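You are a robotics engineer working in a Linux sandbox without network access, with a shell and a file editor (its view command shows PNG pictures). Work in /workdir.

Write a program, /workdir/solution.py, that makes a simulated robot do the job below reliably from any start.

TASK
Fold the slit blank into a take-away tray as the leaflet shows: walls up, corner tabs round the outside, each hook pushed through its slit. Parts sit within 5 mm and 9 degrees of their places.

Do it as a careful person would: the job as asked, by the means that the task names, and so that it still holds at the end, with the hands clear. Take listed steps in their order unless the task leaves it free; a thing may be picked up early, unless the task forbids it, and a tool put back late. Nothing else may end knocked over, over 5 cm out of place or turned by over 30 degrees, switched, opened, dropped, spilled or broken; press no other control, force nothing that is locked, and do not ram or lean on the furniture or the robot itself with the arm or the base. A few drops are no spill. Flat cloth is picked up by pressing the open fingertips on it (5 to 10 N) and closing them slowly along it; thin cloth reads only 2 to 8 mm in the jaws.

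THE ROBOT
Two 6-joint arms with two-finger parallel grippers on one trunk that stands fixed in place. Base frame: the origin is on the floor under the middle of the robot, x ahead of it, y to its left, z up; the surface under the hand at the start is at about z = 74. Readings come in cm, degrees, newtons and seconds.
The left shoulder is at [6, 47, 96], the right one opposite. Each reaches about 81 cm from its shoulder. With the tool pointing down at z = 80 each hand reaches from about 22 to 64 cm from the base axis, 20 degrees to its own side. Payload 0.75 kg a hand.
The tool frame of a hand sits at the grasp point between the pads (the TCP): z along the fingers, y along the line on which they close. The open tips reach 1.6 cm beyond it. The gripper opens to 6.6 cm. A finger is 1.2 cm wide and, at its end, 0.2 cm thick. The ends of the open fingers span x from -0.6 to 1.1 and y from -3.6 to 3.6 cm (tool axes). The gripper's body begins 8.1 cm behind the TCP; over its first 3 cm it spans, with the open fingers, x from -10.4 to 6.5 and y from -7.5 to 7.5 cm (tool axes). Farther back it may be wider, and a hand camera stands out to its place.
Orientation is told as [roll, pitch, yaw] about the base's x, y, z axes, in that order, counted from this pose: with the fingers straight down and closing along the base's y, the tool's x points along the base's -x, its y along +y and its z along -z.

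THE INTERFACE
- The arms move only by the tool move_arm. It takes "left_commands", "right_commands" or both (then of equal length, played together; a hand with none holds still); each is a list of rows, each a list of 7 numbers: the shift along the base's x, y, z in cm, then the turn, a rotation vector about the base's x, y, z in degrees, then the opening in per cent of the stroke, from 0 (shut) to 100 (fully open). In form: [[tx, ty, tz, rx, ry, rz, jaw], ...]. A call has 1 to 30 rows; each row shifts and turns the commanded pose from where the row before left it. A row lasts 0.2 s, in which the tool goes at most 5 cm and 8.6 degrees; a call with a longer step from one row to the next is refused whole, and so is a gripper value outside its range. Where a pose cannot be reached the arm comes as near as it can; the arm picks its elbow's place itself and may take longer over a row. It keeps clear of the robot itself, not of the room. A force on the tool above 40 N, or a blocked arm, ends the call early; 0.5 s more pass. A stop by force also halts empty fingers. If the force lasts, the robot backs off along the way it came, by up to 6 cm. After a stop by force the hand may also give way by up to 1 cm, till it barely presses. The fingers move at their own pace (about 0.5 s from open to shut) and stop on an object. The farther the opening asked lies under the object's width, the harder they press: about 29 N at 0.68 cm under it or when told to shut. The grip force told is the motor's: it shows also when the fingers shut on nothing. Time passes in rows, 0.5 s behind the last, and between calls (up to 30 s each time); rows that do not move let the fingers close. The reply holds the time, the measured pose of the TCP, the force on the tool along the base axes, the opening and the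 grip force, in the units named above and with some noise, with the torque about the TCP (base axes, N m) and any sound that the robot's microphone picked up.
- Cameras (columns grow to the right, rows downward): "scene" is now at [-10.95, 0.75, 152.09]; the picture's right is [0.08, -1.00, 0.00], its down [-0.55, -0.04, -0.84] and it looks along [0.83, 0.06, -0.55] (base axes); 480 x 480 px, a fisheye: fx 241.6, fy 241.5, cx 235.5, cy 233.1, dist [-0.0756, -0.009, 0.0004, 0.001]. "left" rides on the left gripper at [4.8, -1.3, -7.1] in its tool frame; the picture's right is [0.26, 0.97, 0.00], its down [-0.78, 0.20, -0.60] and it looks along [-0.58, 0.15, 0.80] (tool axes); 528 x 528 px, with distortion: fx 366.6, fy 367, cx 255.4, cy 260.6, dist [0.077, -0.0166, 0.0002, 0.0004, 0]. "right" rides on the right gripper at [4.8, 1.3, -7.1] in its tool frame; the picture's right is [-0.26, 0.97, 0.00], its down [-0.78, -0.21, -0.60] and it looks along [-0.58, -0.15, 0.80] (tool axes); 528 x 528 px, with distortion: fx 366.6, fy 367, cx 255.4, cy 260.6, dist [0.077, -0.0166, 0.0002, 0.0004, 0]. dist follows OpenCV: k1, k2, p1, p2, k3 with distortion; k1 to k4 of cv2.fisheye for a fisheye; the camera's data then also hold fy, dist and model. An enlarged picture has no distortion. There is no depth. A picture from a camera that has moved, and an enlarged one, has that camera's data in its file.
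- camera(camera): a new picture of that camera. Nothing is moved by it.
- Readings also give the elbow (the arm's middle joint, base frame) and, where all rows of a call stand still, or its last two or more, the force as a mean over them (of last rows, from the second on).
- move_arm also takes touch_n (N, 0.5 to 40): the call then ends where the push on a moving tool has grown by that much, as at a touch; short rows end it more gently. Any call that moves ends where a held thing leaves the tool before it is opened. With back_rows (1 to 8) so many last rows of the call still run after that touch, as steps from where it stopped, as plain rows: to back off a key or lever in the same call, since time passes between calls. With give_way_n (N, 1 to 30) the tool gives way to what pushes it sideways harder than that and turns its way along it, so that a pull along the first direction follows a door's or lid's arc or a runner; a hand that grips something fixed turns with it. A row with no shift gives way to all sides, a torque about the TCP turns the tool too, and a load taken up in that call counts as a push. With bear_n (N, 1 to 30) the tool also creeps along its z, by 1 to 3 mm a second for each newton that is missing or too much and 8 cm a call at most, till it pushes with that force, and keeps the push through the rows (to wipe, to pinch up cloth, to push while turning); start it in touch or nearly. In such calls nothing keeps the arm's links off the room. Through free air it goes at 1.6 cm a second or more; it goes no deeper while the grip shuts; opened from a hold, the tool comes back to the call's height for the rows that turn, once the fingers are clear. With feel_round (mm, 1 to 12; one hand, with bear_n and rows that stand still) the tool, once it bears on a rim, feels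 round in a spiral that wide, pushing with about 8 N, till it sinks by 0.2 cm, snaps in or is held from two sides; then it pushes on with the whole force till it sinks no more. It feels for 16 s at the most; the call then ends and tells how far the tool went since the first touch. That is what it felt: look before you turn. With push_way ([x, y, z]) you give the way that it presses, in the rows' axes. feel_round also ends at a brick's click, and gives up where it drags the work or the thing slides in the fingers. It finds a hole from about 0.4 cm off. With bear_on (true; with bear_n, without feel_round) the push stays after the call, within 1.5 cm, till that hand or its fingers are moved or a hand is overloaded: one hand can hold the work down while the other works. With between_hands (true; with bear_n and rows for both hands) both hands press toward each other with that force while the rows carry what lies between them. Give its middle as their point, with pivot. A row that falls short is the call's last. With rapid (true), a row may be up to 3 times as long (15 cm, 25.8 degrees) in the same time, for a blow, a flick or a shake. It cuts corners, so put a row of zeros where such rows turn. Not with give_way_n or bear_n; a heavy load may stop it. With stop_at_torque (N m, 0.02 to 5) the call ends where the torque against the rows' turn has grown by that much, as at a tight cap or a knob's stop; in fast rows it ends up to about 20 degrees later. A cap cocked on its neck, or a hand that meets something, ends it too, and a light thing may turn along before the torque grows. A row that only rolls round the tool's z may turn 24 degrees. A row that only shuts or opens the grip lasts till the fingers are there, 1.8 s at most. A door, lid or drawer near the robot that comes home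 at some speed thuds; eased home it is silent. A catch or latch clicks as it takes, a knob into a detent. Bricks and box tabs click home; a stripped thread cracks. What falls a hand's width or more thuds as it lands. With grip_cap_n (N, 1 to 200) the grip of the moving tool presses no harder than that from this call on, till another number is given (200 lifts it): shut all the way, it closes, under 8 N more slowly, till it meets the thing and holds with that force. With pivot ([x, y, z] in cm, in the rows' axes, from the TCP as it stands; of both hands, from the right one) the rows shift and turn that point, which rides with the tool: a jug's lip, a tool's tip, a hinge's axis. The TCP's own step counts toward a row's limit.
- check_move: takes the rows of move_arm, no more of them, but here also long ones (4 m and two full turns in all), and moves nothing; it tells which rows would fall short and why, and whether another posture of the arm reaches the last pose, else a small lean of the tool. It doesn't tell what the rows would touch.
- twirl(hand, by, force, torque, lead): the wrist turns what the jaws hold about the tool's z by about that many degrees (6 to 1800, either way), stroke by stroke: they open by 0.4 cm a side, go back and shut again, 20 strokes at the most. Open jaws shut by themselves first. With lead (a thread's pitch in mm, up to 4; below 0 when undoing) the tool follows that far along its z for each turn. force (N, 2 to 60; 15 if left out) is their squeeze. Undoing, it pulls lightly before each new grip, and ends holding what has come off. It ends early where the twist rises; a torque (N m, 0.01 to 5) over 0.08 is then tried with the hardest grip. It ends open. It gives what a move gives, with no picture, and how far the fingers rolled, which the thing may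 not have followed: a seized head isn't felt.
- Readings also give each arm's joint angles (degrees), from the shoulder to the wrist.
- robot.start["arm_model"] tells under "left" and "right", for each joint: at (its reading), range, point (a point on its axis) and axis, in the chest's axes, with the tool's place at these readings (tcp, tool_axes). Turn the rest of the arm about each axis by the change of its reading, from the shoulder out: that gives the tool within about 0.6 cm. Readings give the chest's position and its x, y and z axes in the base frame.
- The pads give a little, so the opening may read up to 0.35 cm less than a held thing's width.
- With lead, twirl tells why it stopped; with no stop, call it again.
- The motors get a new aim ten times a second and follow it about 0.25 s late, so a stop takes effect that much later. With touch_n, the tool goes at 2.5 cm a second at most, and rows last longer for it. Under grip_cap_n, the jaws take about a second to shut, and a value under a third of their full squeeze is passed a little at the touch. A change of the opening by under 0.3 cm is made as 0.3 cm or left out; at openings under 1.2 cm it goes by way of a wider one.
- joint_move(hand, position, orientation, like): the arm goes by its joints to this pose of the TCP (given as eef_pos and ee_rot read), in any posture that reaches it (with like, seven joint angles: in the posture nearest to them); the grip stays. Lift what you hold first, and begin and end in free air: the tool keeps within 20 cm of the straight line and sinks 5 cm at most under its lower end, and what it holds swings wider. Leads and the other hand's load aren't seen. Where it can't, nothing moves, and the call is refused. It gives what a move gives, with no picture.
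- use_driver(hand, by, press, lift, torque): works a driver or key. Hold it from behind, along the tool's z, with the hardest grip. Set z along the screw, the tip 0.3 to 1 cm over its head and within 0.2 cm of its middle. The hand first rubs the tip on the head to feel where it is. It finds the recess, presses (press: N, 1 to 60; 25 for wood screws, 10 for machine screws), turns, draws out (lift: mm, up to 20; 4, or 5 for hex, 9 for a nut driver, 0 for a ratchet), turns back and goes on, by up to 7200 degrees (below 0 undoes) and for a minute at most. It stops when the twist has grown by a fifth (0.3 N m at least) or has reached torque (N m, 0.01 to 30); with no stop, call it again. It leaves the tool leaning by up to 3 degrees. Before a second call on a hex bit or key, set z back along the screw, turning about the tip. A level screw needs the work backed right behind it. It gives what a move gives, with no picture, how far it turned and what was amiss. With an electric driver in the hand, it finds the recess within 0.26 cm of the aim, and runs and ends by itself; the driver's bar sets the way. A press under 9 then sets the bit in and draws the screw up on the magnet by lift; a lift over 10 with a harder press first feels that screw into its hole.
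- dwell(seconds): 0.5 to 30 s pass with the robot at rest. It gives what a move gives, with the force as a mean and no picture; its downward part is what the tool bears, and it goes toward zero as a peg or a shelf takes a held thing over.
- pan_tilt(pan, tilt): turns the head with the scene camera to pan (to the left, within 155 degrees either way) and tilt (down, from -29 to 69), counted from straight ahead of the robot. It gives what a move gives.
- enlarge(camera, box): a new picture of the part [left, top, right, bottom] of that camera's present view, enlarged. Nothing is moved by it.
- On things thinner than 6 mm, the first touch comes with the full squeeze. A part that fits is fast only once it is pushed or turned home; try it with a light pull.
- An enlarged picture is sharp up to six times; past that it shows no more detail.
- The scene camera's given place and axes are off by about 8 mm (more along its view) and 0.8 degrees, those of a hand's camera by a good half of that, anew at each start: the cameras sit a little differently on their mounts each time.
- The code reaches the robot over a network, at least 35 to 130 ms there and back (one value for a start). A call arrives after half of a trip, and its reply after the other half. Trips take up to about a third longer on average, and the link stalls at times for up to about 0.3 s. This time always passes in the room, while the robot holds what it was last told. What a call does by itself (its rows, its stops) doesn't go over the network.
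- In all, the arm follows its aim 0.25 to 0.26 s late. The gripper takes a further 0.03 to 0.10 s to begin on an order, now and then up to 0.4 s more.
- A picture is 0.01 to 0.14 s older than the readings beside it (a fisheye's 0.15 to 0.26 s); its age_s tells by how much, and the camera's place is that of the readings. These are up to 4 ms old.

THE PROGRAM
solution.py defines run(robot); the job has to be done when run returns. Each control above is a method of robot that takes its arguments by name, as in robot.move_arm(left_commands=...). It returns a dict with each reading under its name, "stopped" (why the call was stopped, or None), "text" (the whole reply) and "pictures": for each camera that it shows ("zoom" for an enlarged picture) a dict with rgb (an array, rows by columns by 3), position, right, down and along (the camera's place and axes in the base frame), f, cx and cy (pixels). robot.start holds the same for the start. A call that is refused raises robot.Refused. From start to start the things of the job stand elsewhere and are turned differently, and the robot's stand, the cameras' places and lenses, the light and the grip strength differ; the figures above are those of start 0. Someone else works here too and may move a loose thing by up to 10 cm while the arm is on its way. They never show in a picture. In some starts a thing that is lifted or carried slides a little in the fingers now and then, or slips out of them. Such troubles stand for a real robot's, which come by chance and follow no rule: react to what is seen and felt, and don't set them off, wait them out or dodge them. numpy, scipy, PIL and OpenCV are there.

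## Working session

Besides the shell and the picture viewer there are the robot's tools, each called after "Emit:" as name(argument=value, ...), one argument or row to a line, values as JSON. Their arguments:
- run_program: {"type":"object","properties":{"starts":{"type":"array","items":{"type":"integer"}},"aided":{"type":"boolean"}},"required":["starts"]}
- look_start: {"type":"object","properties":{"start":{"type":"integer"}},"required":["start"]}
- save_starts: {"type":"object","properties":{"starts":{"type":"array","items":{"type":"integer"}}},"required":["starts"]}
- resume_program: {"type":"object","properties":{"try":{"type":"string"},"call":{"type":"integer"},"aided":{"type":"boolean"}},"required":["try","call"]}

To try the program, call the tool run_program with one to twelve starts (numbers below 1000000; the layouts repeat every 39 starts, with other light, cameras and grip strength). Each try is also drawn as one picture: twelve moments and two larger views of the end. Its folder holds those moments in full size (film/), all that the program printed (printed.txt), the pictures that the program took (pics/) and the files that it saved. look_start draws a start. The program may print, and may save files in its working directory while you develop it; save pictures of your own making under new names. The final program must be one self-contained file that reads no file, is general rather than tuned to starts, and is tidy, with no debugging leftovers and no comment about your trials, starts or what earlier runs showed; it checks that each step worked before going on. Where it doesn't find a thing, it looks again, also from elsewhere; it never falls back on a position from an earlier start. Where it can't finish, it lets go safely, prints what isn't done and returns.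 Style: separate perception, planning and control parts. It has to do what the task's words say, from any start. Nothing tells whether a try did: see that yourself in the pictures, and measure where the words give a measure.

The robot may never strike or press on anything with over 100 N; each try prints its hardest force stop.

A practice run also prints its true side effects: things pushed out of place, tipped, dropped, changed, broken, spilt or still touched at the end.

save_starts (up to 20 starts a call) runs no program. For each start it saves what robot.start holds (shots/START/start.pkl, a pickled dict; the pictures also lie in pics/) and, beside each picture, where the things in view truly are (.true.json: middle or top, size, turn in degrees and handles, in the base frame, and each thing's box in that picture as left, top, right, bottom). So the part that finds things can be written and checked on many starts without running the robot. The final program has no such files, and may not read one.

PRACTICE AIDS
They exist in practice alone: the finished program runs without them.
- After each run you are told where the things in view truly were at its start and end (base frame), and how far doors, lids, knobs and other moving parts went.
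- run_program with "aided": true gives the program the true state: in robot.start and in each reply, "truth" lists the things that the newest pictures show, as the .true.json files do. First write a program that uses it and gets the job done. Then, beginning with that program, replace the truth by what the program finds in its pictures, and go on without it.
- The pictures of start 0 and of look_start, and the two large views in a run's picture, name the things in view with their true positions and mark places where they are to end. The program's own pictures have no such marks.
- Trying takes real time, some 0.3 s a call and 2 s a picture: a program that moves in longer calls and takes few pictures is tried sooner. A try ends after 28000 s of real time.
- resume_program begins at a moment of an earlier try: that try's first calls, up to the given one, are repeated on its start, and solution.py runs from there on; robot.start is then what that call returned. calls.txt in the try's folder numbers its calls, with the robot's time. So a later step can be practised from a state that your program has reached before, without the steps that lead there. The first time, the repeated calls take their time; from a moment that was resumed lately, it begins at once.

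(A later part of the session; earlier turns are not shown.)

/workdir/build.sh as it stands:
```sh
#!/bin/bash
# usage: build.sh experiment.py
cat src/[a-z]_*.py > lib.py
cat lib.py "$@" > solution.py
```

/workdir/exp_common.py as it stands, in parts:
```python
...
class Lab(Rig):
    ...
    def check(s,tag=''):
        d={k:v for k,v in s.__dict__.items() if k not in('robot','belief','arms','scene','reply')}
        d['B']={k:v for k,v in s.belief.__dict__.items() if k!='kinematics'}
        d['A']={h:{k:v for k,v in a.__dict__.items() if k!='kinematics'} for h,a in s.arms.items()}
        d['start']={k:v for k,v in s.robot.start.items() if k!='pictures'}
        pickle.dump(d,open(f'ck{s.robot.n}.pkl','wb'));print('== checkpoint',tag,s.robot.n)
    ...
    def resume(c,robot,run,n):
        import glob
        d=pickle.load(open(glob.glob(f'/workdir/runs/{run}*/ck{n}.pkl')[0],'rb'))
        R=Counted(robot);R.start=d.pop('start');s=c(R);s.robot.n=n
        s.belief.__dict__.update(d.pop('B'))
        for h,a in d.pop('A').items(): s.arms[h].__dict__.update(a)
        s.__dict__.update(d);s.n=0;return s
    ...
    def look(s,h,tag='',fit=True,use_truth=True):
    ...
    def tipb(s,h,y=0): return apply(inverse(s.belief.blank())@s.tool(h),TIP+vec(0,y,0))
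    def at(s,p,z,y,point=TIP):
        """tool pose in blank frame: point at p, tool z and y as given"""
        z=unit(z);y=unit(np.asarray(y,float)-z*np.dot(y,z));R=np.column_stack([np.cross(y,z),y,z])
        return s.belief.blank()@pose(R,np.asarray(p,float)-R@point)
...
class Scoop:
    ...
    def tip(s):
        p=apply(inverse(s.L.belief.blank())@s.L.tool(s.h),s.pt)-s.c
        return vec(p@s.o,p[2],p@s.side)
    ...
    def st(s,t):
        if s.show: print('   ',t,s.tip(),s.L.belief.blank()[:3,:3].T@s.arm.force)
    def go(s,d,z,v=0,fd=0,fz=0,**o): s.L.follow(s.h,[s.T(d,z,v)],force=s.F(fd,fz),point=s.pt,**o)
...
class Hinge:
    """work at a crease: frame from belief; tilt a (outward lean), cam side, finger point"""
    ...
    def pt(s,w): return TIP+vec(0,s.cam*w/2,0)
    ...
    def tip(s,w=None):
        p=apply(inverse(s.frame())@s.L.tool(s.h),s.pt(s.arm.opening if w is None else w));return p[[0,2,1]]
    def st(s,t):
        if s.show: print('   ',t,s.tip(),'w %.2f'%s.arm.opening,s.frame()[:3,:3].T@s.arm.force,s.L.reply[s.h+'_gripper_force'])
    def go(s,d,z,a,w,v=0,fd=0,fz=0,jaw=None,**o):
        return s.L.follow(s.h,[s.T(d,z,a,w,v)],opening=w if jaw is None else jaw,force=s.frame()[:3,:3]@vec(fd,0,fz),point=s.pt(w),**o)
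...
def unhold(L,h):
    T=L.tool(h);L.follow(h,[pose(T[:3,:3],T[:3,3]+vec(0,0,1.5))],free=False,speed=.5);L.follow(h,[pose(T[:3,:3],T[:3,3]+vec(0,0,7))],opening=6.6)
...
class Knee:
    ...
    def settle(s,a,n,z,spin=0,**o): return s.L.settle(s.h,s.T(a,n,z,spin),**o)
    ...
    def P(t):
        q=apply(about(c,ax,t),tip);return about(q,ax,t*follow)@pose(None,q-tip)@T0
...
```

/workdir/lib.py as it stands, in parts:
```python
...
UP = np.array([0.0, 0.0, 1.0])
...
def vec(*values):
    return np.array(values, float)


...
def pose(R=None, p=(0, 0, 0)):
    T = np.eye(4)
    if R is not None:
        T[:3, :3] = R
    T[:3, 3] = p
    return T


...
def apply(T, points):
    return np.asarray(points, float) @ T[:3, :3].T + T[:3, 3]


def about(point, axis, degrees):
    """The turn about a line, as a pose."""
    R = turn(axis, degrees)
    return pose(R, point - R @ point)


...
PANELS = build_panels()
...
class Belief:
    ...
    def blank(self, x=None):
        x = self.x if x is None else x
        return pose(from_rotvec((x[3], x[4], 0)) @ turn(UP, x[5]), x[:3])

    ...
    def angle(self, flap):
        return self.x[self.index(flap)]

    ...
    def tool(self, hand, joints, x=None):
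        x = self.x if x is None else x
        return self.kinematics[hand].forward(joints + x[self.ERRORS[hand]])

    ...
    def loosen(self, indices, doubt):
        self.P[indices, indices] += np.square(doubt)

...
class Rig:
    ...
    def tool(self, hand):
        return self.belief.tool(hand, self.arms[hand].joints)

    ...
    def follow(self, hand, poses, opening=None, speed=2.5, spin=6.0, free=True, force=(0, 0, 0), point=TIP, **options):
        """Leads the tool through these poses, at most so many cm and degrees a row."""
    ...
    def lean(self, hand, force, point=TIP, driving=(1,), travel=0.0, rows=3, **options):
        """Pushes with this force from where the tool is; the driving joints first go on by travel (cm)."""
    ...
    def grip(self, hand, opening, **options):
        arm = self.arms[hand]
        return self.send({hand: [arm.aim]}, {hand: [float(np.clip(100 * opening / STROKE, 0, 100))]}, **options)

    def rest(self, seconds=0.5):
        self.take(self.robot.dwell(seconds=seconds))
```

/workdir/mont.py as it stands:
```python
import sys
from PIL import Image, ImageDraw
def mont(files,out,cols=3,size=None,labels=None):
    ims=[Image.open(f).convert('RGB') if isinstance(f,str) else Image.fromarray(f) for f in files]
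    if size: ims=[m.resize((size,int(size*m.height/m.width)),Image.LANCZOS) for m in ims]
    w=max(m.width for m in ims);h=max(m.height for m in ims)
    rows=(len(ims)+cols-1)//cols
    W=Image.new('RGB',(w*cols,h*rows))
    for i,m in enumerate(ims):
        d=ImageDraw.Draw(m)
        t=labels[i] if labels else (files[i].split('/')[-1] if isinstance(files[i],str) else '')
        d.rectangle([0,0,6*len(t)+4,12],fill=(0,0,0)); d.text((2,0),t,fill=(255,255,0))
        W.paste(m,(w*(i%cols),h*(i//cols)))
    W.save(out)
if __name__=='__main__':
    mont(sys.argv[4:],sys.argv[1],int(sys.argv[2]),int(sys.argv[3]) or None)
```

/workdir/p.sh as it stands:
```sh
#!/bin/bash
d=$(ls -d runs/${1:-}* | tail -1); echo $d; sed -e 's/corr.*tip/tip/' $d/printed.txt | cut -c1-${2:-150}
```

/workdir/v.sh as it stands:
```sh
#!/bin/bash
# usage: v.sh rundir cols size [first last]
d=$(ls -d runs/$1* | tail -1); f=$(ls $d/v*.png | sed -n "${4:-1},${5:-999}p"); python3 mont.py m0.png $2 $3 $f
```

Emit:
resume_program(
  try="030_start2",
  call=8,
  aided=true,
)

```text
start 2: the program ran to its end; ended at 34 s after 22 calls; force stops 0; side effects: hooked tray is still touched; picture: runs/035_start2/film.png
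truly, at the start (base frame, cm): slit tray blank middle [35.3, 4.4, 74.1], turned -80.0 degrees; slit tray blank right end wall middle [38.3, -12.2, 74.1], turned to 0.0 degrees (shut 90.0, open 0.0); slit tray blank front right corner tab middle [25.5, -14.4, 74.1], turned to 0.0 degrees (shut 90.0, open 0.0); slit tray blank left end wall middle [32.4, 21.1, 74.1], turned to 0.0 degrees (shut 90.0, open 0.0); slit tray blank front side wall middle [22.8, 2.2, 74.1], turned to 0.0 degrees (shut 90.0, open 0.0); slit tray blank back left corner tab middle [45.1, 23.3, 74.1], turned to 0.0 degrees (shut 90.0, open 0.0); slit tray blank back right corner tab middle [51.0, -9.9, 74.1], turned to 0.0 degrees (shut 90.0, open 0.0); slit tray blank back left hook middle [44.7, 25.4, 74.1], turned to 0.0 degrees (shut 90.0, open 0.0); slit tray blank back right hook middle [51.4, -12.0, 74.1], turned to 0.0 degrees (shut 90.0, open 0.0); slit tray blank back side wall middle [47.9, 6.7, 74.1], turned to 0.0 degrees (shut 90.0, open 0.0); tray leaflet middle [72.1, -5.3, 87.3], turned -78.0 degrees
truly, at the end (base frame, cm): slit tray blank middle [35.3, 4.5, 74.1], turned -79.0 degrees; slit tray blank back left corner tab middle [44.9, 23.4, 74.1], turned to 0.1 degrees (shut 90.0, open 0.0); slit tray blank back left hook middle [44.5, 25.5, 74.1], turned to 1.5 degrees (shut 90.0, open 0.0); slit tray blank back side wall middle [47.9, 6.8, 74.1], turned to 0.1 degrees (shut 90.0, open 0.0); slit tray blank left end wall middle [32.2, 21.2, 74.1], turned to 0.0 degrees (shut 90.0, open 0.0); slit tray blank front side wall middle [22.8, 2.1, 74.1], turned to 0.0 degrees (shut 90.0, open 0.0); slit tray blank right end wall middle [38.4, -12.2, 74.1], turned to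 0.0 degrees (shut 90.0, open 0.0); slit tray blank back right corner tab middle [51.1, -9.7, 74.1], turned to 0.1 degrees (shut 90.0, open 0.0); slit tray blank front right corner tab middle [25.7, -14.4, 74.1], turned to 0.1 degrees (shut 90.0, open 0.0); tray leaflet middle [72.1, -5.3, 87.3], turned -78.0 degrees
truly, parts that move: slit tray blank right end wall turns from 90 (shut) to 0 (open) degrees: 0 at the start, 0 to 0 on the way, 0 at the end; slit tray blank front right corner tab turns from 90 (shut) to 0 (open) degrees: 0 at the start, 0 to 0.1 on the way, 0.1 at the end; slit tray blank left end wall turns from 90 (shut) to 0 (open) degrees: 0 at the start, 0 to 0.1 on the way, 0 at the end; slit tray blank front side wall turns from 90 (shut) to 0 (open) degrees: 0 at the start, 0 to 0 on the way, 0 at the end; slit tray blank back left corner tab turns from 90 (shut) to 0 (open) degrees: 0 at the start, -0.2 to 1.3 on the way, 0.1 at the end; slit tray blank back right corner tab turns from 90 (shut) to 0 (open) degrees: 0 at the start, 0 to 0.1 on the way, 0.1 at the end; slit tray blank back left hook turns from 90 (shut) to 0 (open) degrees: 0 at the start, 0 to 1.5 on the way, 1.5 at the end; slit tray blank back right hook turns from 90 (shut) to 0 (open) degrees: 0 at the start, 0 to 0 on the way, 0 at the end
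 left 218 0.96 corr [ 0.07 -0.38 -0.22 -2.23 -1.29  0.57] tip [-16.57  12.84   2.26]  ([35.3, 4.5, 74.1], -80.0, 0)
 left 179 0.94 corr [ 0.02  0.01 -0.    0.02  0.02  0.07] tip [-17.08  12.91   1.12]  ([35.3, 4.5, 74.1], -80.0, 0)
    over [-16.9   12.99   0.35] w 3.49 [-7.04 -8.04  2.3 ] 0.1
    down [-17.07  12.82  -0.15] w 3.47 [0.4  0.54 4.8 ] 0.0
    shut [-17.09  12.93  -0.16] w 3.13 [-2.41 -2.23  4.  ] 5.4
shut  ([35.3, 4.5, 74.1], -80.0, 0)
    to 5 [-17.06  12.89  -0.  ] w 3.13 [10.12  9.44 -6.4 ] 4.9
lift 5 T-+=1 S+=2 ([35.3, 4.5, 74.1], -80.0, 0)
CUT stopped in row 4 (left hand): the held thing left the tool; the commanded pose is now the measured one []
    to 10 [-16.92  12.37   0.05] w 1.75 [-0.38 -1.05 -0.1 ] 0.1
lift 10 S+=1 ([35.5, 4.6, 74.1], -81.0, 0)
released left 215 0.97 corr [ 0.28 -0.04 -0.05  0.16 -0.31 -0.53] tip [-16.6   13.41   3.47] H-+=2 ([35.3, 4.5, 74.1], -79.0, 0)
== checkpoint tab try 30
```

```bash
cd /workdir; ./v.sh 035 3 440
```

```text
(no output)
```

View /workdir/m0.png

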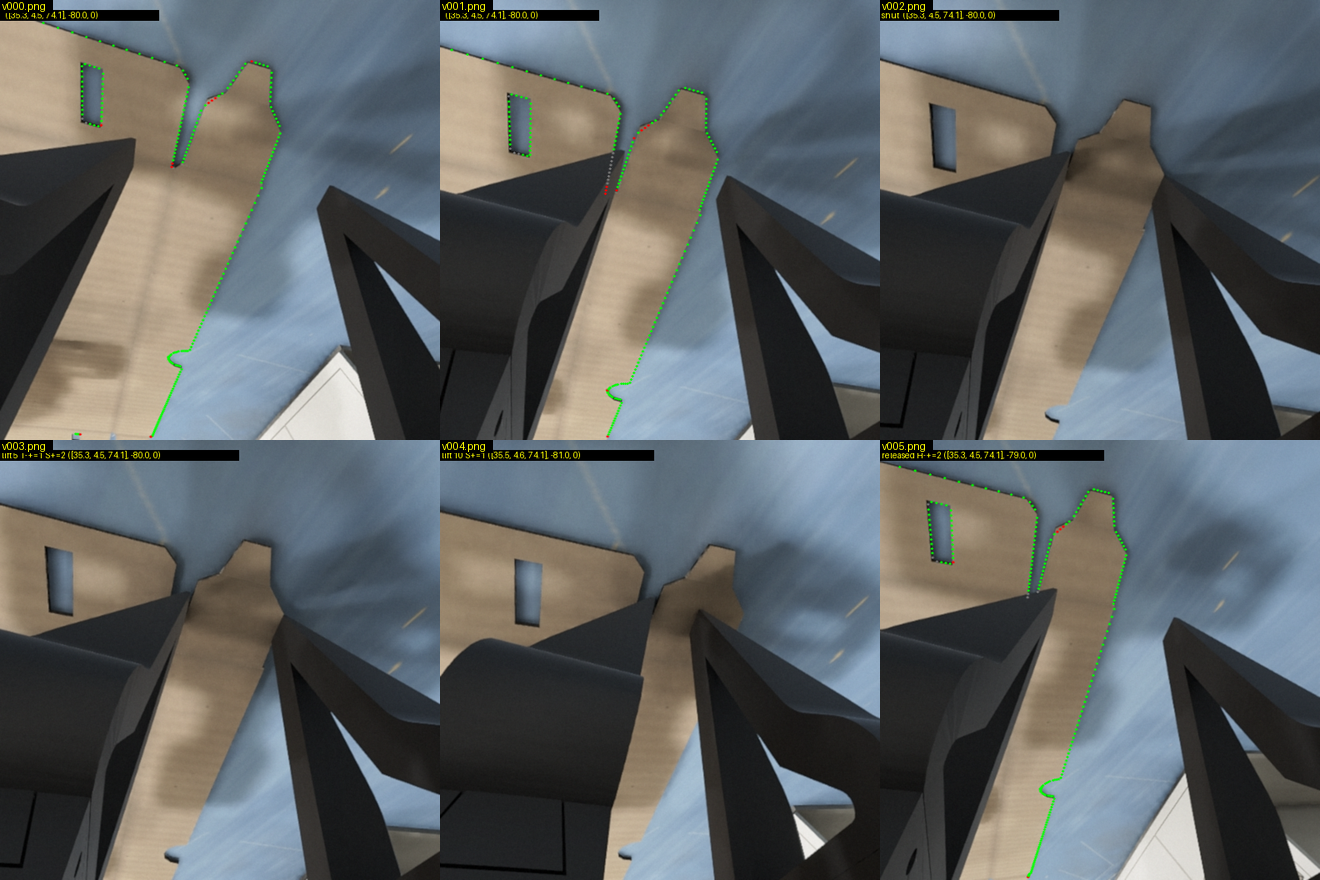

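```bash
cd /workdir; cat > e14.py <<'E'
def single(L,h,flap,along,cam,a=5,cap=3,zs=(.2,.4,.6,.9,1.2,1.5,1.9),w=6.0,gap=.25,far=True,press=2):
    s=Hinge(L,h,flap,along,cam,show=True);r=3.79;A=s.arm;pt=s.pt(w)
    if far: s.go(r+1.5,6,a,w);s.go(r+1.5,1.6,a,w);L.rest();L.look(h)
    s.go(r+gap+.3,1.0,a,w);L.rest();L.look(h)
    s.go(r+gap,.7,a,w);s.go(r+gap,.35,a,w);s.st('over')
    L.lean(h,vec(0,0,-press),pt,travel=s.tip()[1]-.0);s.st('down')
    d0,z0,v0=s.tip(w);A.goal=A.joints.copy()
    L.grip(h,0,grip_cap_n=cap);s.st('shut');L.look(h,'shut',fit=False)
    T0=L.tool(h);A.goal=A.joints.copy()
    for z in zs:
        if A.opening<1.5: break
        L.follow(h,[pose(None,(0,0,z))@T0],free=False,speed=.1,force=vec(0,0,.5));s.st('up %.1f'%z);L.look(h,'up %.1f'%z,fit=False)
    L.grip(h,6.6,grip_cap_n=200);L.follow(h,[pose(None,(0,0,2.5))@T0],free=False);L.rest();L.look(h,'released')
def run(robot):
    L=Lab.resume(robot,'030',8)
    single(L,'left',('side',1),9,1,a=6,cap=2)
    if L.belief.angle(('side',1))<4: single(L,'left',('side',1),9,1,a=15,cap=2,far=False)
    single(L,'left',('end',-1),-2,1,a=6,cap=2)
E
./build.sh exp_common.py e14.py
```

```text
(no output)
```

Emit:
resume_program(
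  try="030_start2",
  call=8,
  aided=true,
)

```text
start 2: the program ran to its end; ended at 77 s after 54 calls; force stops 0; side effects: hooked tray is still touched; picture: runs/036_start2/film.png
truly, at the start (base frame, cm): slit tray blank middle [35.3, 4.4, 74.1], turned -80.0 degrees; slit tray blank right end wall middle [38.3, -12.2, 74.1], turned to 0.0 degrees (shut 90.0, open 0.0); slit tray blank front right corner tab middle [25.5, -14.4, 74.1], turned to 0.0 degrees (shut 90.0, open 0.0); slit tray blank left end wall middle [32.4, 21.1, 74.1], turned to 0.0 degrees (shut 90.0, open 0.0); slit tray blank front side wall middle [22.8, 2.2, 74.1], turned to 0.0 degrees (shut 90.0, open 0.0); slit tray blank back left corner tab middle [45.1, 23.3, 74.1], turned to 0.0 degrees (shut 90.0, open 0.0); slit tray blank back right corner tab middle [51.0, -9.9, 74.1], turned to 0.0 degrees (shut 90.0, open 0.0); slit tray blank back left hook middle [44.7, 25.4, 74.1], turned to 0.0 degrees (shut 90.0, open 0.0); slit tray blank back right hook middle [51.4, -12.0, 74.1], turned to 0.0 degrees (shut 90.0, open 0.0); slit tray blank back side wall middle [47.9, 6.7, 74.1], turned to 0.0 degrees (shut 90.0, open 0.0); tray leaflet middle [72.1, -5.3, 87.3], turned -78.0 degrees
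truly, at the end (base frame, cm): slit tray blank middle [35.4, 4.5, 74.1], turned -80.0 degrees; slit tray blank left end wall middle [32.4, 21.2, 74.1], turned to 0.3 degrees (shut 90.0, open 0.0); slit tray blank back left corner tab middle [45.1, 23.3, 74.1], turned to 1.3 degrees (shut 90.0, open 0.0); slit tray blank back side wall middle [47.9, 6.8, 74.1], turned to 0.0 degrees (shut 90.0, open 0.0); slit tray blank back left hook middle [44.7, 25.5, 74.2], turned to -0.0 degrees (shut 90.0, open 0.0); slit tray blank front side wall middle [22.8, 2.3, 74.1], turned to 0.0 degrees (shut 90.0, open 0.0); slit tray blank right end wall middle [38.3, -12.2, 74.1], turned to 0.0 degrees (shut 90.0, open 0.0); slit tray blank front right corner tab middle [25.6, -14.3, 74.1], turned to 0.0 degrees (shut 90.0, open 0.0); tray leaflet middle [72.1, -5.3, 87.3], turned -78.0 degrees
truly, parts that move: slit tray blank right end wall turns from 90 (shut) to 0 (open) degrees: 0 at the start, 0 to 0 on the way, 0 at the end; slit tray blank front right corner tab turns from 90 (shut) to 0 (open) degrees: 0 at the start, 0 to 0 on the way, 0 at the end; slit tray blank left end wall turns from 90 (shut) to 0 (open) degrees: 0 at the start, 0 to 0.5 on the way, 0.3 at the end; slit tray blank front side wall turns from 90 (shut) to 0 (open) degrees: 0 at the start, 0 to 0 on the way, 0 at the end; slit tray blank back left corner tab turns from 90 (shut) to 0 (open) degrees: 0 at the start, 0 to 1.3 on the way, 1.3 at the end; slit tray blank back right corner tab turns from 90 (shut) to 0 (open) degrees: 0 at the start, 0 to 0 on the way, 0 at the end; slit tray blank back left hook turns from 90 (shut) to 0 (open) degrees: 0 at the start, 0 to 0 on the way, -0 at the end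; slit tray blank back right hook turns from 90 (shut) to 0 (open) degrees: 0 at the start, 0 to 0 on the way, -0 at the end
 left 209 0.94 corr [ 0.11 -0.63 -0.33 -2.51 -0.31  0.52] tip [-8.32 13.18  1.58]  ([35.3, 4.5, 74.1], -80.0, 0)
 left 157 0.89 corr [ 0.06 -0.01 -0.02 -0.   -0.01  0.03] tip [-8.82 12.3   1.36]  ([35.3, 4.5, 74.1], -80.0, 0)
    over [ 4.15  0.51 -0.04] w 5.99 [-2.62  4.82  3.5 ] 0.2
    down [ 3.88 -0.29  0.12] w 5.99 [-0.25 -0.26  4.9 ] 0.1
    shut [ 3.83 -0.25  0.67] w 4.57 [1.91 0.48 2.4 ] 1.1
shut  ([35.3, 4.5, 74.1], -80.0, 0)
    up 0.2 [3.33 0.03 0.76] w 3.26 [  8.88 -10.26  -5.6 ] 0.1
up 0.2  ([35.3, 4.5, 74.1], -80.0, 0)
    up 0.4 [2.26 0.21 0.64] w 1.46 [ 6.4  -6.99 -6.9 ] 0.0
up 0.4  ([35.3, 4.5, 74.1], -80.0, 0)
released left 179 0.91 corr [ 0.02 -0.04 -0.04 -0.07  0.02 -0.07] tip [-9.66 12.43  2.29]  ([35.3, 4.5, 74.1], -80.0, 0)
 left 164 0.89 corr [-0.03 -0.05 -0.02 -0.03 -0.02 -0.02] tip [-9.09 12.32  1.59]  ([35.3, 4.5, 74.1], -80.0, 0)
    over [3.89 0.32 0.05] w 5.99 [-0.14  1.55  3.7 ] 0.0
    down [ 3.79 -0.2   0.12] w 6.01 [-9.61  8.97  4.4 ] 0.1
    shut [1.04 0.26 0.33] w 0.54 [ 0.9  -0.06  1.2 ] 0.1
shut  ([35.3, 4.5, 74.1], -80.0, 0)
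released left 184 0.92 corr [-0.04  0.   -0.05 -0.06  0.01  0.04] tip [-9.18 11.74  3.01] T-+=1 ([35.3, 4.5, 74.1], -80.0, 0)
 left 155 0.99 corr [0.22 0.26 0.09 0.35 0.26 0.22] tip [-17.61   2.29   1.98] T-+=1 ([35.3, 4.5, 74.1], -80.0, 0)
 left 158 0.99 corr [0.01 0.03 0.01 0.05 0.07 0.07] tip [-16.4    1.99   1.28] T-+=1 ([35.3, 4.5, 74.1], -80.0, 0)
    over [ 3.99  0.33 -0.05] w 5.98 [-1.78 -2.02  3.9 ] 0.0
    down [ 4.09 -0.06  0.03] w 5.98 [1.37 0.87 3.1 ] 0.1
    shut [ 3.79 -0.19  0.05] w 4.77 [4.6  3.04 5.4 ] 1.2
shut T-+=1 ([35.3, 4.5, 74.1], -80.0, 0)
    up 0.2 [ 3.8  -0.04 -0.22] w 3.85 [-1.88 -4.34 -7.2 ] 1.6
up 0.2 T-+=1 ([35.3, 4.5, 74.1], -80.0, 0)
    up 0.4 [2.94 0.33 0.06] w 2.81 [ 0.07  0.39 -6.5 ] 0.0
up 0.4 T-+=1 ([35.4, 4.5, 74.1], -80.0, 0)
    up 0.6 [ 1.65  0.69 -0.01] w 0.41 [-4.18 -3.53 -6.2 ] 0.0
up 0.6  ([35.4, 4.5, 74.1], -80.0, 0)
released left 161 0.99 corr [ 0.    0.   -0.02  0.   -0.03  0.01] tip [-16.45   2.     2.48] T-+=1 ([35.4, 4.5, 74.1], -80.0, 0)
```

```bash
cd /workdir; cat > e14.py <<'E'
def pinch(L,h,u,v0,v1,cam,cap,far=True,slack=.16,press=2):
    A=L.arms[h];w=abs(v1-v0)+2*slack;v=(v0+v1)/2;y=(0,cam,0)
    T=lambda z:L.at((u,v,z),-UP,y)
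    if far: L.follow(h,[T(7)],opening=6.6);L.follow(h,[T(2.5)]);L.rest();L.look(h)
    L.follow(h,[T(1.2)],opening=w);L.rest();L.look(h)
    L.settle(h,T(.7),within=.06);L.follow(h,[T(.4)]);st(L,h,'over')
    L.lean(h,vec(0,0,-press),travel=L.tipb(h)[2]-.0);st(L,h,'down')
    L.grip(h,0,grip_cap_n=cap);L.rest(1);st(L,h,'shut');A.goal=A.joints.copy()
def st(L,h,t):
    A=L.arms[h];print('   ',t,L.tipb(h),'w %.2f'%A.opening,L.belief.blank()[:3,:3].T@A.force,L.reply[h+'_gripper_force'])
def peek(L,h,tag):
    B=L.belief;x,P=B.x.copy(),B.P.copy();B.loosen([0,1,2,5],[.1,.1,.15,.5]);L.look(h,tag);B.x,B.P=x,P
def run(robot):
    L=Lab.resume(robot,'030',8);h='left';unhold(L,'right');A=L.arms[h]
    for k,cap in enumerate((4,10)):
        pinch(L,h,-17,11.35,14.5,1,cap,far=k==0);peek(L,h,'shut');T0=L.tool(h)
        for z in (.1,.2,.3,.45,.6,.8,1.1,1.5):
            L.follow(h,[pose(None,(0,0,z))@T0],free=False,speed=.05,force=vec(0,0,.3));st(L,h,'up %.2f'%z);peek(L,h,'up %.2f'%z)
            if A.opening<2.5: break
        L.grip(h,6.6,grip_cap_n=200);L.follow(h,[pose(None,(0,0,2.5))@T0],free=False);L.rest();L.belief.loosen([0,1,5],[.3,.3,1]);L.look(h,'released')
        if L.belief.angle(('tab',-1,1))>5: break
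E
./build.sh exp_common.py e14.py
```

```text
(no output)
```

Emit:
resume_program(
  try="030_start2",
  call=8,
  aided=true,
)

```text
start 2: the program ran to its end; ended at 65 s after 54 calls; force stops 0; side effects: none; picture: runs/037_start2/film.png
truly, at the start (base frame, cm): slit tray blank middle [35.3, 4.4, 74.1], turned -80.0 degrees; slit tray blank right end wall middle [38.3, -12.2, 74.1], turned to 0.0 degrees (shut 90.0, open 0.0); slit tray blank front right corner tab middle [25.5, -14.4, 74.1], turned to 0.0 degrees (shut 90.0, open 0.0); slit tray blank left end wall middle [32.4, 21.1, 74.1], turned to 0.0 degrees (shut 90.0, open 0.0); slit tray blank front side wall middle [22.8, 2.2, 74.1], turned to 0.0 degrees (shut 90.0, open 0.0); slit tray blank back left corner tab middle [45.1, 23.3, 74.1], turned to 0.0 degrees (shut 90.0, open 0.0); slit tray blank back right corner tab middle [51.0, -9.9, 74.1], turned to 0.0 degrees (shut 90.0, open 0.0); slit tray blank back left hook middle [44.7, 25.4, 74.1], turned to 0.0 degrees (shut 90.0, open 0.0); slit tray blank back right hook middle [51.4, -12.0, 74.1], turned to 0.0 degrees (shut 90.0, open 0.0); slit tray blank back side wall middle [47.9, 6.7, 74.1], turned to 0.0 degrees (shut 90.0, open 0.0); tray leaflet middle [72.1, -5.3, 87.3], turned -78.0 degrees
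truly, at the end (base frame, cm): slit tray blank middle [34.6, 3.7, 74.1], turned -78.0 degrees; slit tray blank back left corner tab middle [43.7, 22.9, 74.1], turned to -0.0 degrees (shut 90.0, open 0.0); slit tray blank back left hook middle [43.3, 25.0, 74.1], turned to 0.0 degrees (shut 90.0, open 0.0); slit tray blank back side wall middle [47.1, 6.4, 74.1], turned to -0.1 degrees (shut 90.0, open 0.0); slit tray blank left end wall middle [31.1, 20.3, 74.1], turned to 0.0 degrees (shut 90.0, open 0.0); slit tray blank front side wall middle [22.1, 1.1, 74.1], turned to 0.0 degrees (shut 90.0, open 0.0); slit tray blank right end wall middle [38.1, -12.9, 74.1], turned to 0.1 degrees (shut 90.0, open 0.0); slit tray blank front right corner tab middle [25.4, -15.4, 74.1], turned to 1.3 degrees (shut 90.0, open 0.0); tray leaflet middle [72.1, -5.3, 87.3], turned -78.0 degrees
truly, parts that move: slit tray blank right end wall turns from 90 (shut) to 0 (open) degrees: 0 at the start, 0 to 0.1 on the way, 0.1 at the end; slit tray blank front right corner tab turns from 90 (shut) to 0 (open) degrees: 0 at the start, 0 to 1.3 on the way, 1.3 at the end; slit tray blank left end wall turns from 90 (shut) to 0 (open) degrees: 0 at the start, 0 to 0 on the way, 0 at the end; slit tray blank front side wall turns from 90 (shut) to 0 (open) degrees: 0 at the start, 0 to 0 on the way, 0 at the end; slit tray blank back left corner tab turns from 90 (shut) to 0 (open) degrees: 0 at the start, 0 to 0.5 on the way, -0 at the end; slit tray blank back right corner tab turns from 90 (shut) to 0 (open) degrees: 0 at the start, 0 to 0 on the way, 0 at the end; slit tray blank back left hook turns from 90 (shut) to 0 (open) degrees: 0 at the start, 0 to 0 on the way, 0 at the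 end; slit tray blank back right hook turns from 90 (shut) to 0 (open) degrees: 0 at the start, 0 to 0 on the way, 0 at the end
12  12.81  -0.16] w 3.13 [1.65 0.73 3.4 ] 4.9
shut left 121 0.88 corr [ 0.02  0.02 -0.   -0.01  0.15  0.02] tip [-17.09  12.96  -0.14]  ([35.1, 4.1, 74.1], -80.0, 0)
    up 0.10 [-17.27  12.64  -0.17] w 3.13 [-0.29 -1.68 -6.  ] 4.3
up 0.10 left 118 0.89 corr [ 0.02  0.01  0.   -0.01  0.18  0.04] tip [-17.11  12.97  -0.13]  ([35.1, 4.2, 74.1], -79.0, 0)
    up 0.20 [-17.19  12.73  -0.02] w 3.13 [ 4.23  5.77 -5.8 ] 4.4
up 0.20 left 104 0.83 corr [ 0.02  0.01 -0.02 -0.06  0.13 -0.02] tip [-17.1   12.96  -0.13]  ([35.1, 4.1, 74.2], -79.0, 0)
    up 0.30 [-17.17  12.76   0.04] w 3.13 [ 4.21  4.46 -6.3 ] 5.2
up 0.30 left 94 0.79 corr [ 0.02  0.01 -0.02 -0.11  0.1  -0.03] tip [-17.11  12.96  -0.13]  ([35.1, 4.1, 74.2], -80.0, 0)
    up 0.45 [-17.1   12.85   0.29] w 3.13 [ 4.42  5.13 -6.1 ] 4.6
up 0.45 left 75 0.69 corr [ 0.02  0.01 -0.04 -0.06  0.1  -0.08] tip [-17.16  12.92  -0.02]  ([35.2, 4.1, 74.3], -80.0, 1)
    up 0.60 [-17.08  12.84   0.43] w 3.13 [ 3.48  4.38 -6.7 ] 4.6
up 0.60 left 76 0.68 corr [ 0.01  0.02 -0.04  0.    0.16 -0.08] tip [-17.19  12.89   0.09]  ([35.2, 4.1, 74.4], -80.0, 1)
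    up 0.80 [-17.1   12.84   0.54] w 3.13 [ 3.09  3.84 -6.8 ] 4.7
up 0.80 left 79 0.69 corr [ 0.01  0.02 -0.05  0.01  0.21 -0.07] tip [-17.2   12.88   0.13] T+-=1 ([35.2, 4.1, 74.5], -80.0, 1)
    up 1.10 [-17.05  12.89   0.99] w 3.13 [ 4.77  5.98 -6.  ] 4.8
up 1.10 left 52 0.41 corr [0. 0. 0. 0. 0. 0.] tip [-17.05  12.89   0.99] T+-=1 ([35.2, 4.1, 74.7], -80.0, 2)
    up 1.50 [-17.1   12.85   1.2 ] w 3.13 [ 4.06  4.18 -7.3 ] 5.1
up 1.50 left 49 0.34 corr [0. 0. 0. 0. 0. 0.] tip [-17.1   12.85   1.2 ] T+-=1 ([35.2, 4.1, 74.8], -80.0, 2)
released left 203 0.97 corr [ 0.   -0.    0.01  0.   -0.02 -0.04] tip [-17.09  12.88   2.31] T+-=1 ([35.2, 4.1, 74.1], -80.0, 0)
 left 176 0.93 corr [ 0.05 -0.01 -0.   -0.02  0.02  0.  ] tip [-16.93  13.04   1.21] T+-=1 ([35.2, 4.1, 74.1], -80.0, 0)
    over [-17.05  12.87   0.35] w 3.49 [-0.17 -0.38  3.8 ] 0.0
    down [-17.17  12.75   0.01] w 3.51 [-1.97 -1.38  5.8 ] 0.3
    shut [-17.26  13.01   0.02] w 0.00 [-3.18 -3.1   4.4 ] 16.9
shut left 7 0.06 corr [0. 0. 0. 0. 0. 0.] tip [-17.26  13.01   0.02] T+-=1 ([34.6, 3.7, 74.1], -78.0, 0)
    up 0.10 [-17.38  12.85   0.02] w 0.00 [ 2.79  3.17 -5.7 ] 16.9
up 0.10 left 8 0.08 corr [0. 0. 0. 0. 0. 0.] tip [-17.38  12.85   0.02] T+-=1 ([34.6, 3.7, 74.1], -78.0, 0)
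released left 199 0.97 corr [ 0.03  0.02  0.02  0.02 -0.1  -0.  ] tip [-17.22  14.1    2.54] T+-=1 ([34.6, 3.7, 74.1], -78.0, 0)
```

```bash
cd /workdir; sed -n '1,/^def run/p' e14.py | head -n -1 >> exp_common.py; cat >> exp_common.py <<'E'
def wring(L,h,flap,tops,rise=.35,pics=True,least=2.3):
    A=L.arms[h];T0=L.tool(h);p=PANELS[flap];B=L.belief.blank();c=apply(B,p.crease);ax=B[:3,:3]@p.axis;t0=0
    P=lambda t:pose(None,(0,0,rise))@about(c,ax,t)@T0
    L.follow(h,[P(0)],free=False,speed=.08,force=vec(0,0,.3));st(L,h,'risen')
    for t1 in tops:
        L.follow(h,[P(t) for t in np.linspace(t0,t1,int((t1-t0)/2)+1)[1:]],free=False);t0=t1;st(L,h,'to %d'%t1)
        if pics: L.look(h,'wring %d'%t1,fit=False)
        if A.opening<least: break
    return P,t0
E
cat > e14.py <<'E'
def run(robot):
    L=Lab.resume(robot,'030',8);h='left';unhold(L,'right');A=L.arms[h]
    pinch(L,h,-17,11.35,14.5,1,4);L.check('pinched')
    P,t=wring(L,h,('side',1),(6,12,20,28,36,44,52,58))
    L.grip(h,4.2,grip_cap_n=200);L.follow(h,[P(t)@pose(None,(0,0,-2))],free=False);L.follow(h,[L.at((-17,13,5),-UP,(0,1,0))],opening=6.6);L.rest();L.belief.loosen([0,1,5],[.5,.5,2]);L.look(h,'released')
    L.check('side wrung')
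    pinch(L,h,-17.07,8.02,10.8,1,4);L.check('pinched')
    P,t=wring(L,h,('end',-1),(6,12,20,28,36,44),least=2.0)
    L.grip(h,3.3,grip_cap_n=200);L.follow(h,[P(t)@pose(None,(0,0,-2))],free=False);L.follow(h,[L.at((-17,9,5),-UP,(0,1,0))],opening=6.6);L.rest();L.belief.loosen([0,1,5],[.5,.5,2]);L.look(h,'released')
    L.check('end wrung')
E
./build.sh exp_common.py e14.py
```

```text
(no output)
```

Emit:
resume_program(
  try="030_start2",
  call=8,
  aided=true,
)

```text
start 2: the program ran to its end; ended at 71 s after 58 calls; force stops 0; side effects: none; picture: runs/038_start2/film.png
truly, at the start (base frame, cm): slit tray blank middle [35.3, 4.4, 74.1], turned -80.0 degrees; slit tray blank right end wall middle [38.3, -12.2, 74.1], turned to 0.0 degrees (shut 90.0, open 0.0); slit tray blank front right corner tab middle [25.5, -14.4, 74.1], turned to 0.0 degrees (shut 90.0, open 0.0); slit tray blank left end wall middle [32.4, 21.1, 74.1], turned to 0.0 degrees (shut 90.0, open 0.0); slit tray blank front side wall middle [22.8, 2.2, 74.1], turned to 0.0 degrees (shut 90.0, open 0.0); slit tray blank back left corner tab middle [45.1, 23.3, 74.1], turned to 0.0 degrees (shut 90.0, open 0.0); slit tray blank back right corner tab middle [51.0, -9.9, 74.1], turned to 0.0 degrees (shut 90.0, open 0.0); slit tray blank back left hook middle [44.7, 25.4, 74.1], turned to 0.0 degrees (shut 90.0, open 0.0); slit tray blank back right hook middle [51.4, -12.0, 74.1], turned to 0.0 degrees (shut 90.0, open 0.0); slit tray blank back side wall middle [47.9, 6.7, 74.1], turned to 0.0 degrees (shut 90.0, open 0.0); tray leaflet middle [72.1, -5.3, 87.3], turned -78.0 degrees
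truly, at the end (base frame, cm): slit tray blank middle [35.6, 3.9, 74.1], turned -79.0 degrees; slit tray blank back left corner tab middle [45.2, 22.8, 74.2], turned to 0.4 degrees (shut 90.0, open 0.0); slit tray blank back left hook middle [44.8, 24.9, 74.2], turned to 0.0 degrees (shut 90.0, open 0.0); slit tray blank left end wall middle [32.5, 20.5, 74.2], turned to 1.3 degrees (shut 90.0, open 0.0); slit tray blank back side wall middle [48.1, 6.2, 74.2], turned to 1.3 degrees (shut 90.0, open 0.0); slit tray blank front side wall middle [23.0, 1.5, 74.1], turned to 0.0 degrees (shut 90.0, open 0.0); slit tray blank right end wall middle [38.7, -12.8, 74.1], turned to 0.0 degrees (shut 90.0, open 0.0); slit tray blank back right corner tab middle [51.3, -10.3, 74.2], turned to -0.0 degrees (shut 90.0, open 0.0); slit tray blank front right corner tab middle [25.9, -15.0, 74.1], turned to 0.7 degrees (shut 90.0, open 0.0); slit tray blank back right hook middle [51.7, -12.5, 74.2], turned to -0.0 degrees (shut 90.0, open 0.0); tray leaflet middle [72.1, -5.3, 87.3], turned -78.0 degrees
truly, parts that move: slit tray blank right end wall turns from 90 (shut) to 0 (open) degrees: 0 at the start, 0 to 0 on the way, 0 at the end; slit tray blank front right corner tab turns from 90 (shut) to 0 (open) degrees: 0 at the start, 0 to 0.7 on the way, 0.7 at the end; slit tray blank left end wall turns from 90 (shut) to 0 (open) degrees: 0 at the start, -0.3 to 1.6 on the way, 1.3 at the end; slit tray blank front side wall turns from 90 (shut) to 0 (open) degrees: 0 at the start, 0 to 0 on the way, 0 at the end; slit tray blank back left corner tab turns from 90 (shut) to 0 (open) degrees: 0 at the start, 0 to 0.5 on the way, 0.4 at the end; slit tray blank back right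 corner tab turns from 90 (shut) to 0 (open) degrees: 0 at the start, 0 to 0 on the way, -0 at the end; slit tray blank back left hook turns from 90 (shut) to 0 (open) degrees: 0 at the start, 0 to 0 on the way, 0 at the end; slit tray blank back right hook turns from 90 (shut) to 0 (open) degrees: 0 at the start, 0 to 0 on the way, -0 at the end
rr [ 0.2  -0.15 -0.24 -2.22 -1.35  0.55] tip [-16.91  13.01   2.17]  ([35.2, 4.2, 74.1], -80.0, 0)
 left 181 0.94 corr [ 0.03  0.03 -0.   -0.01  0.03  0.1 ] tip [-17.08  12.95   1.17]  ([35.2, 4.2, 74.1], -80.0, 0)
    over [-17.05  12.92   0.31] w 3.49 [-6.32 -6.74  2.  ] 0.0
    down [-17.12  12.72  -0.18] w 3.49 [-4.58 -4.29  3.7 ] 0.6
    shut [-17.11  12.76  -0.19] w 3.11 [2.56 3.12 4.1 ] 5.3
== checkpoint pinched 26
    risen [-17.24  12.61  -0.  ] w 3.11 [ 0.15 -0.33 -8.3 ] 5.7
    to 6 [-16.97  12.81   0.4 ] w 3.11 [ 8.86  9.15 -6.2 ] 5.8
wring 6 S+=3 ([35.3, 4.0, 74.4], -80.0, 1)
CUT stopped in row 3 (left hand): the held thing left the tool; the commanded pose is now the measured one []
    to 12 [-17.02  12.77   0.58] w 0.00 [ 0.51  0.62 -0.5 ] 2.6
wring 12 S+=1 ([35.4, 4.1, 74.1], -80.0, 0)
released left 353 0.95 corr [-0.03  0.02 -0.06 -0.02  0.3   0.02] tip [-16.92  13.13   5.72] S+=1 ([35.4, 4.1, 74.1], -80.0, 0)
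== checkpoint side wrung 36
 left 205 0.96 corr [ 0.23 -0.04  0.02  0.02  0.11 -0.34] tip [-16.97   9.7    2.76] S+=1 ([35.4, 4.1, 74.1], -80.0, 0)
 left 160 0.90 corr [-0.01  0.    0.04 -0.    0.12 -0.01] tip [-17.05   9.46   1.27] S+=1 ([35.4, 4.1, 74.1], -80.0, 0)
    over [-17.03   9.48   0.46] w 3.10 [2.12 2.39 3.6 ] 0.1
    down [-17.21   9.31  -0.12] w 3.10 [0.44 0.23 3.6 ] 0.0
    shut [-17.24   9.32  -0.2 ] w 2.81 [-3.45 -2.47  2.7 ] 2.8
== checkpoint pinched 48
    risen [-17.27   9.27   0.09] w 2.81 [ 0.59  0.51 -7.  ] 3.3
    to 6 [-17.17   9.32   0.31] w 2.81 [-8.61 -7.29  2.5 ] 3.3
wring 6 E-=2 S+=1 ([35.5, 4.0, 74.4], -80.0, 1)
    to 12 [-17.3    9.38   0.52] w 2.83 [-8.35 -6.93  2.3 ] 2.8
wring 12 E-=2 S+=1 ([35.6, 4.1, 74.5], -79.0, 1)
    to 20 [-17.24   9.42   0.89] w 2.83 [-9.97 -6.35  2.2 ] 2.9
wring 20 E-=2 S+=1 ([35.6, 4.1, 74.7], -79.0, 1)
    to 28 [-17.1    9.29   1.18] w 2.83 [-10.91  -6.5    3.1 ] 3.0
wring 28 E-=2 S+=1 T+-=1 ([35.5, 3.9, 74.8], -79.0, 2)
    to 36 [-17.03   9.3    1.27] w 2.81 [-10.34  -6.7    2.3 ] 3.1
wring 36 E-=2 S+=1 T+-=1 ([35.5, 3.9, 74.8], -79.0, 2)
    to 44 [-17.03   9.31   1.27] w 2.81 [-8.81 -6.04  3.7 ] 2.5
wring 44 E-=2 S+=1 T+-=1 ([35.5, 3.9, 74.8], -79.0, 2)
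CUT None ['left hand out of reach, approached as far as the arm can: row 1 (row 1: the arm would meet the other arm; short by 1.4 cm and 0.0 degrees)']
released left 359 0.94 corr [-0.02  0.01 -0.02  0.08  0.23 -0.01] tip [-16.52   9.22   5.74] E-=1 S+=1 T+-=1 ([35.6, 3.9, 74.1], -79.0, 0)
== checkpoint end wrung 66
```

```bash
cd /workdir; ./p.sh 033 170 | head -90
```

```text
runs/033_start2
 left 159 0.99 tip [-16.9    2.45   2.05]  ([35.3, 4.5, 74.1], -80.0, 0)
 left 162 0.99 tip [-16.19   1.91   1.5 ]  ([35.3, 4.5, 74.1], -80.0, 0)
lift [ 4.05  0.33 -0.06] [ 4.14 -0.11  0.06] [ 3.79 -0.13  0.03] [ 3.77 -0.14  0.02]
   to 4 at 1.9 r 3.77 v 0.01 [11.85 -0.14 -9.3 ] 1.7
   to 7 at 4.9 r 3.76 v 0.01 [ 9.92 -1.93 -8.9 ] 4.8
   to 10 at 7.0 r 3.75 v 0.02 [11.11 -0.31 -9.7 ] 6.9
   to 13 at 10.4 r 3.76 v -0.00 [11.37 -1.17 -9.3 ] 10.1
   to 16 at 12.7 r 3.77 v -0.02 [10.37 -1.1  -9.8 ] 12.1
   to 19 at 40.0 r 2.51 v 0.78 [ 0.56 -0.3  -7.1 ] 0.0
released left 160 0.99 tip [-16.57   1.95   2.35]  ([35.4, 4.4, 74.1], -80.0, 0)
== checkpoint end lifted 36
 left 164 0.98 tip [-17.34   1.86   2.87]  ([35.4, 4.4, 74.1], -80.0, 0)
 left 164 0.98 tip [-16.5    1.91   2.32]  ([35.4, 4.4, 74.1], -80.0, 0)
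lift [4.06 0.35 0.03] [ 4.13 -0.11  0.07] [ 3.76 -0.14 -0.23] [ 3.75 -0.15 -0.23]
   to 4 at 1.4 r 3.78 v -0.33 [10.58 -1.63 -7.6 ] 0.5
   to 7 at 4.4 r 3.72 v -0.36 [10.06 -0.52 -9.4 ] 2.8
   to 10 at 9.1 r 3.69 v -0.37 [ 9.33 -3.55 -9.2 ] 7.1
   to 13 at 11.3 r 3.70 v -0.39 [ 8.56 -1.58 -9.  ] 10.0
   to 16 at 12.9 r 3.71 v -0.38 [ 9.78 -0.98 -9.3 ] 11.2
   to 19 at 16.2 r 3.72 v -0.39 [ 9.44 -0.01 -8.9 ] 14.2
   to 22 at 17.9 r 3.72 v -0.40 [11.44 -0.76 -8.7 ] 15.8
   to 25 at 23.0 r 3.71 v -0.38 [ 8.44 -1.67 -8.3 ] 21.3
   to 28 at 25.1 r 3.71 v -0.37 [ 7.84 -1.05 -8.7 ] 22.8
   to 31 at 27.0 r 3.73 v -0.38 [ 7.21 -1.15 -8.3 ] 24.2
   to 34 at 31.9 r 3.71 v -0.40 [ 6.24 -0.88 -8.5 ] 29.0
   to 37 at 34.4 r 3.69 v -0.38 [ 6.19 -0.57 -7.3 ] 31.6
   to 40 at 35.9 r 3.71 v -0.38 [ 6.82  0.14 -8.  ] 32.8
   to 43 at 52.5 r 3.25 v 0.34 [-0.74 -0.18 -6.5 ] 11.8
released left 132 0.89 tip [-16.87   2.     4.22] E-=12 ([35.4, 4.4, 74.1], -80.0, 0)
== checkpoint end lifted 80
    pushed [ 0.32  2.74 -0.35] w 6.61 [11.36  4.14  2.7 ] 0.1
pushed E-=84 ([35.5, 4.4, 74.1], -80.0, 0)
released left 78 0.92 tip [-16.37   2.19   3.77] E-=41 ([35.5, 4.4, 74.1], -80.0, 0)
    pushed [ 0.35  2.66 -0.21] w 6.61 [11.77  6.51  3.8 ] 0.0
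pushed E-=85 ([35.5, 4.4, 74.1], -80.0, 0)
released left 81 0.90 tip [-16.34   2.04   3.59] E-=43 ([35.5, 4.4, 74.1], -80.0, 0)
    pushed [ 0.31  2.69 -0.16] w 6.61 [12.26  5.81  2.3 ] 0.1
pushed E-=86 ([35.5, 4.4, 74.1], -80.0, 0)
released left 83 0.94 tip [-16.22   2.08   3.67] E-=45 ([35.5, 4.4, 74.1], -80.0, 0)
    pushed [ 0.39  2.74 -0.14] w 6.61 [11.27  5.98  2.6 ] 0.0
pushed E-=84 ([35.5, 4.4, 74.1], -80.0, 0)
released left 77 0.87 tip [-16.37   2.     3.57] E-=48 ([35.5, 4.4, 74.1], -80.0, 0)
    pushed [ 0.38  2.73 -0.18] w 6.61 [11.1   6.72  1.5 ] 0.2
pushed E-=84 ([35.5, 4.4, 74.1], -80.0, 0)
released left 74 0.87 tip [-16.32   2.08   3.64] E-=48 ([35.5, 4.4, 74.1], -80.0, 0)
later left 76 0.88 tip [-16.32   2.08   3.64] E-=48 ([35.5, 4.4, 74.1], -80.0, 0)
== checkpoint end 90 124
 left 200 0.94 tip [-10.85  12.71   3.  ] E-=48 ([35.5, 4.4, 74.1], -80.0, 0)
 left 183 0.92 tip [-10.92  12.3    2.4 ] E-=48 ([35.5, 4.4, 74.1], -80.0, 0)
lift [3.95 0.27 0.1 ] [ 3.9  -0.09  0.15] [ 3.72 -0.07  0.05] [ 3.66 -0.06  0.09]
   to 4 at 3.5 r 3.58 v 0.17 [ 9.25  4.8  -4.5 ] 1.3
   to 7 at 3.5 r 3.56 v 0.18 [17.67 -2.85 -4.3 ] 1.4
   to 10 at 3.6 r 3.54 v 0.20 [21.44 -5.73 -5.8 ] 1.4
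   to 13 at 5.8 r 3.53 v 0.23 [ 27.59 -11.26  -6.3 ] 3.7
   to 16 at 8.0 r 3.47 v 0.30 [ 28.03 -11.64  -7.4 ] 5.6
   to 19 at 8.5 r 3.37 v 0.41 [ 25.53 -10.8   -7.4 ] 5.8
released left 126 0.64 tip [-10.97  12.81   2.07] E-=48 ([35.2, 4.6, 74.1], -79.0, 0)
== checkpoint side lifted 152
```

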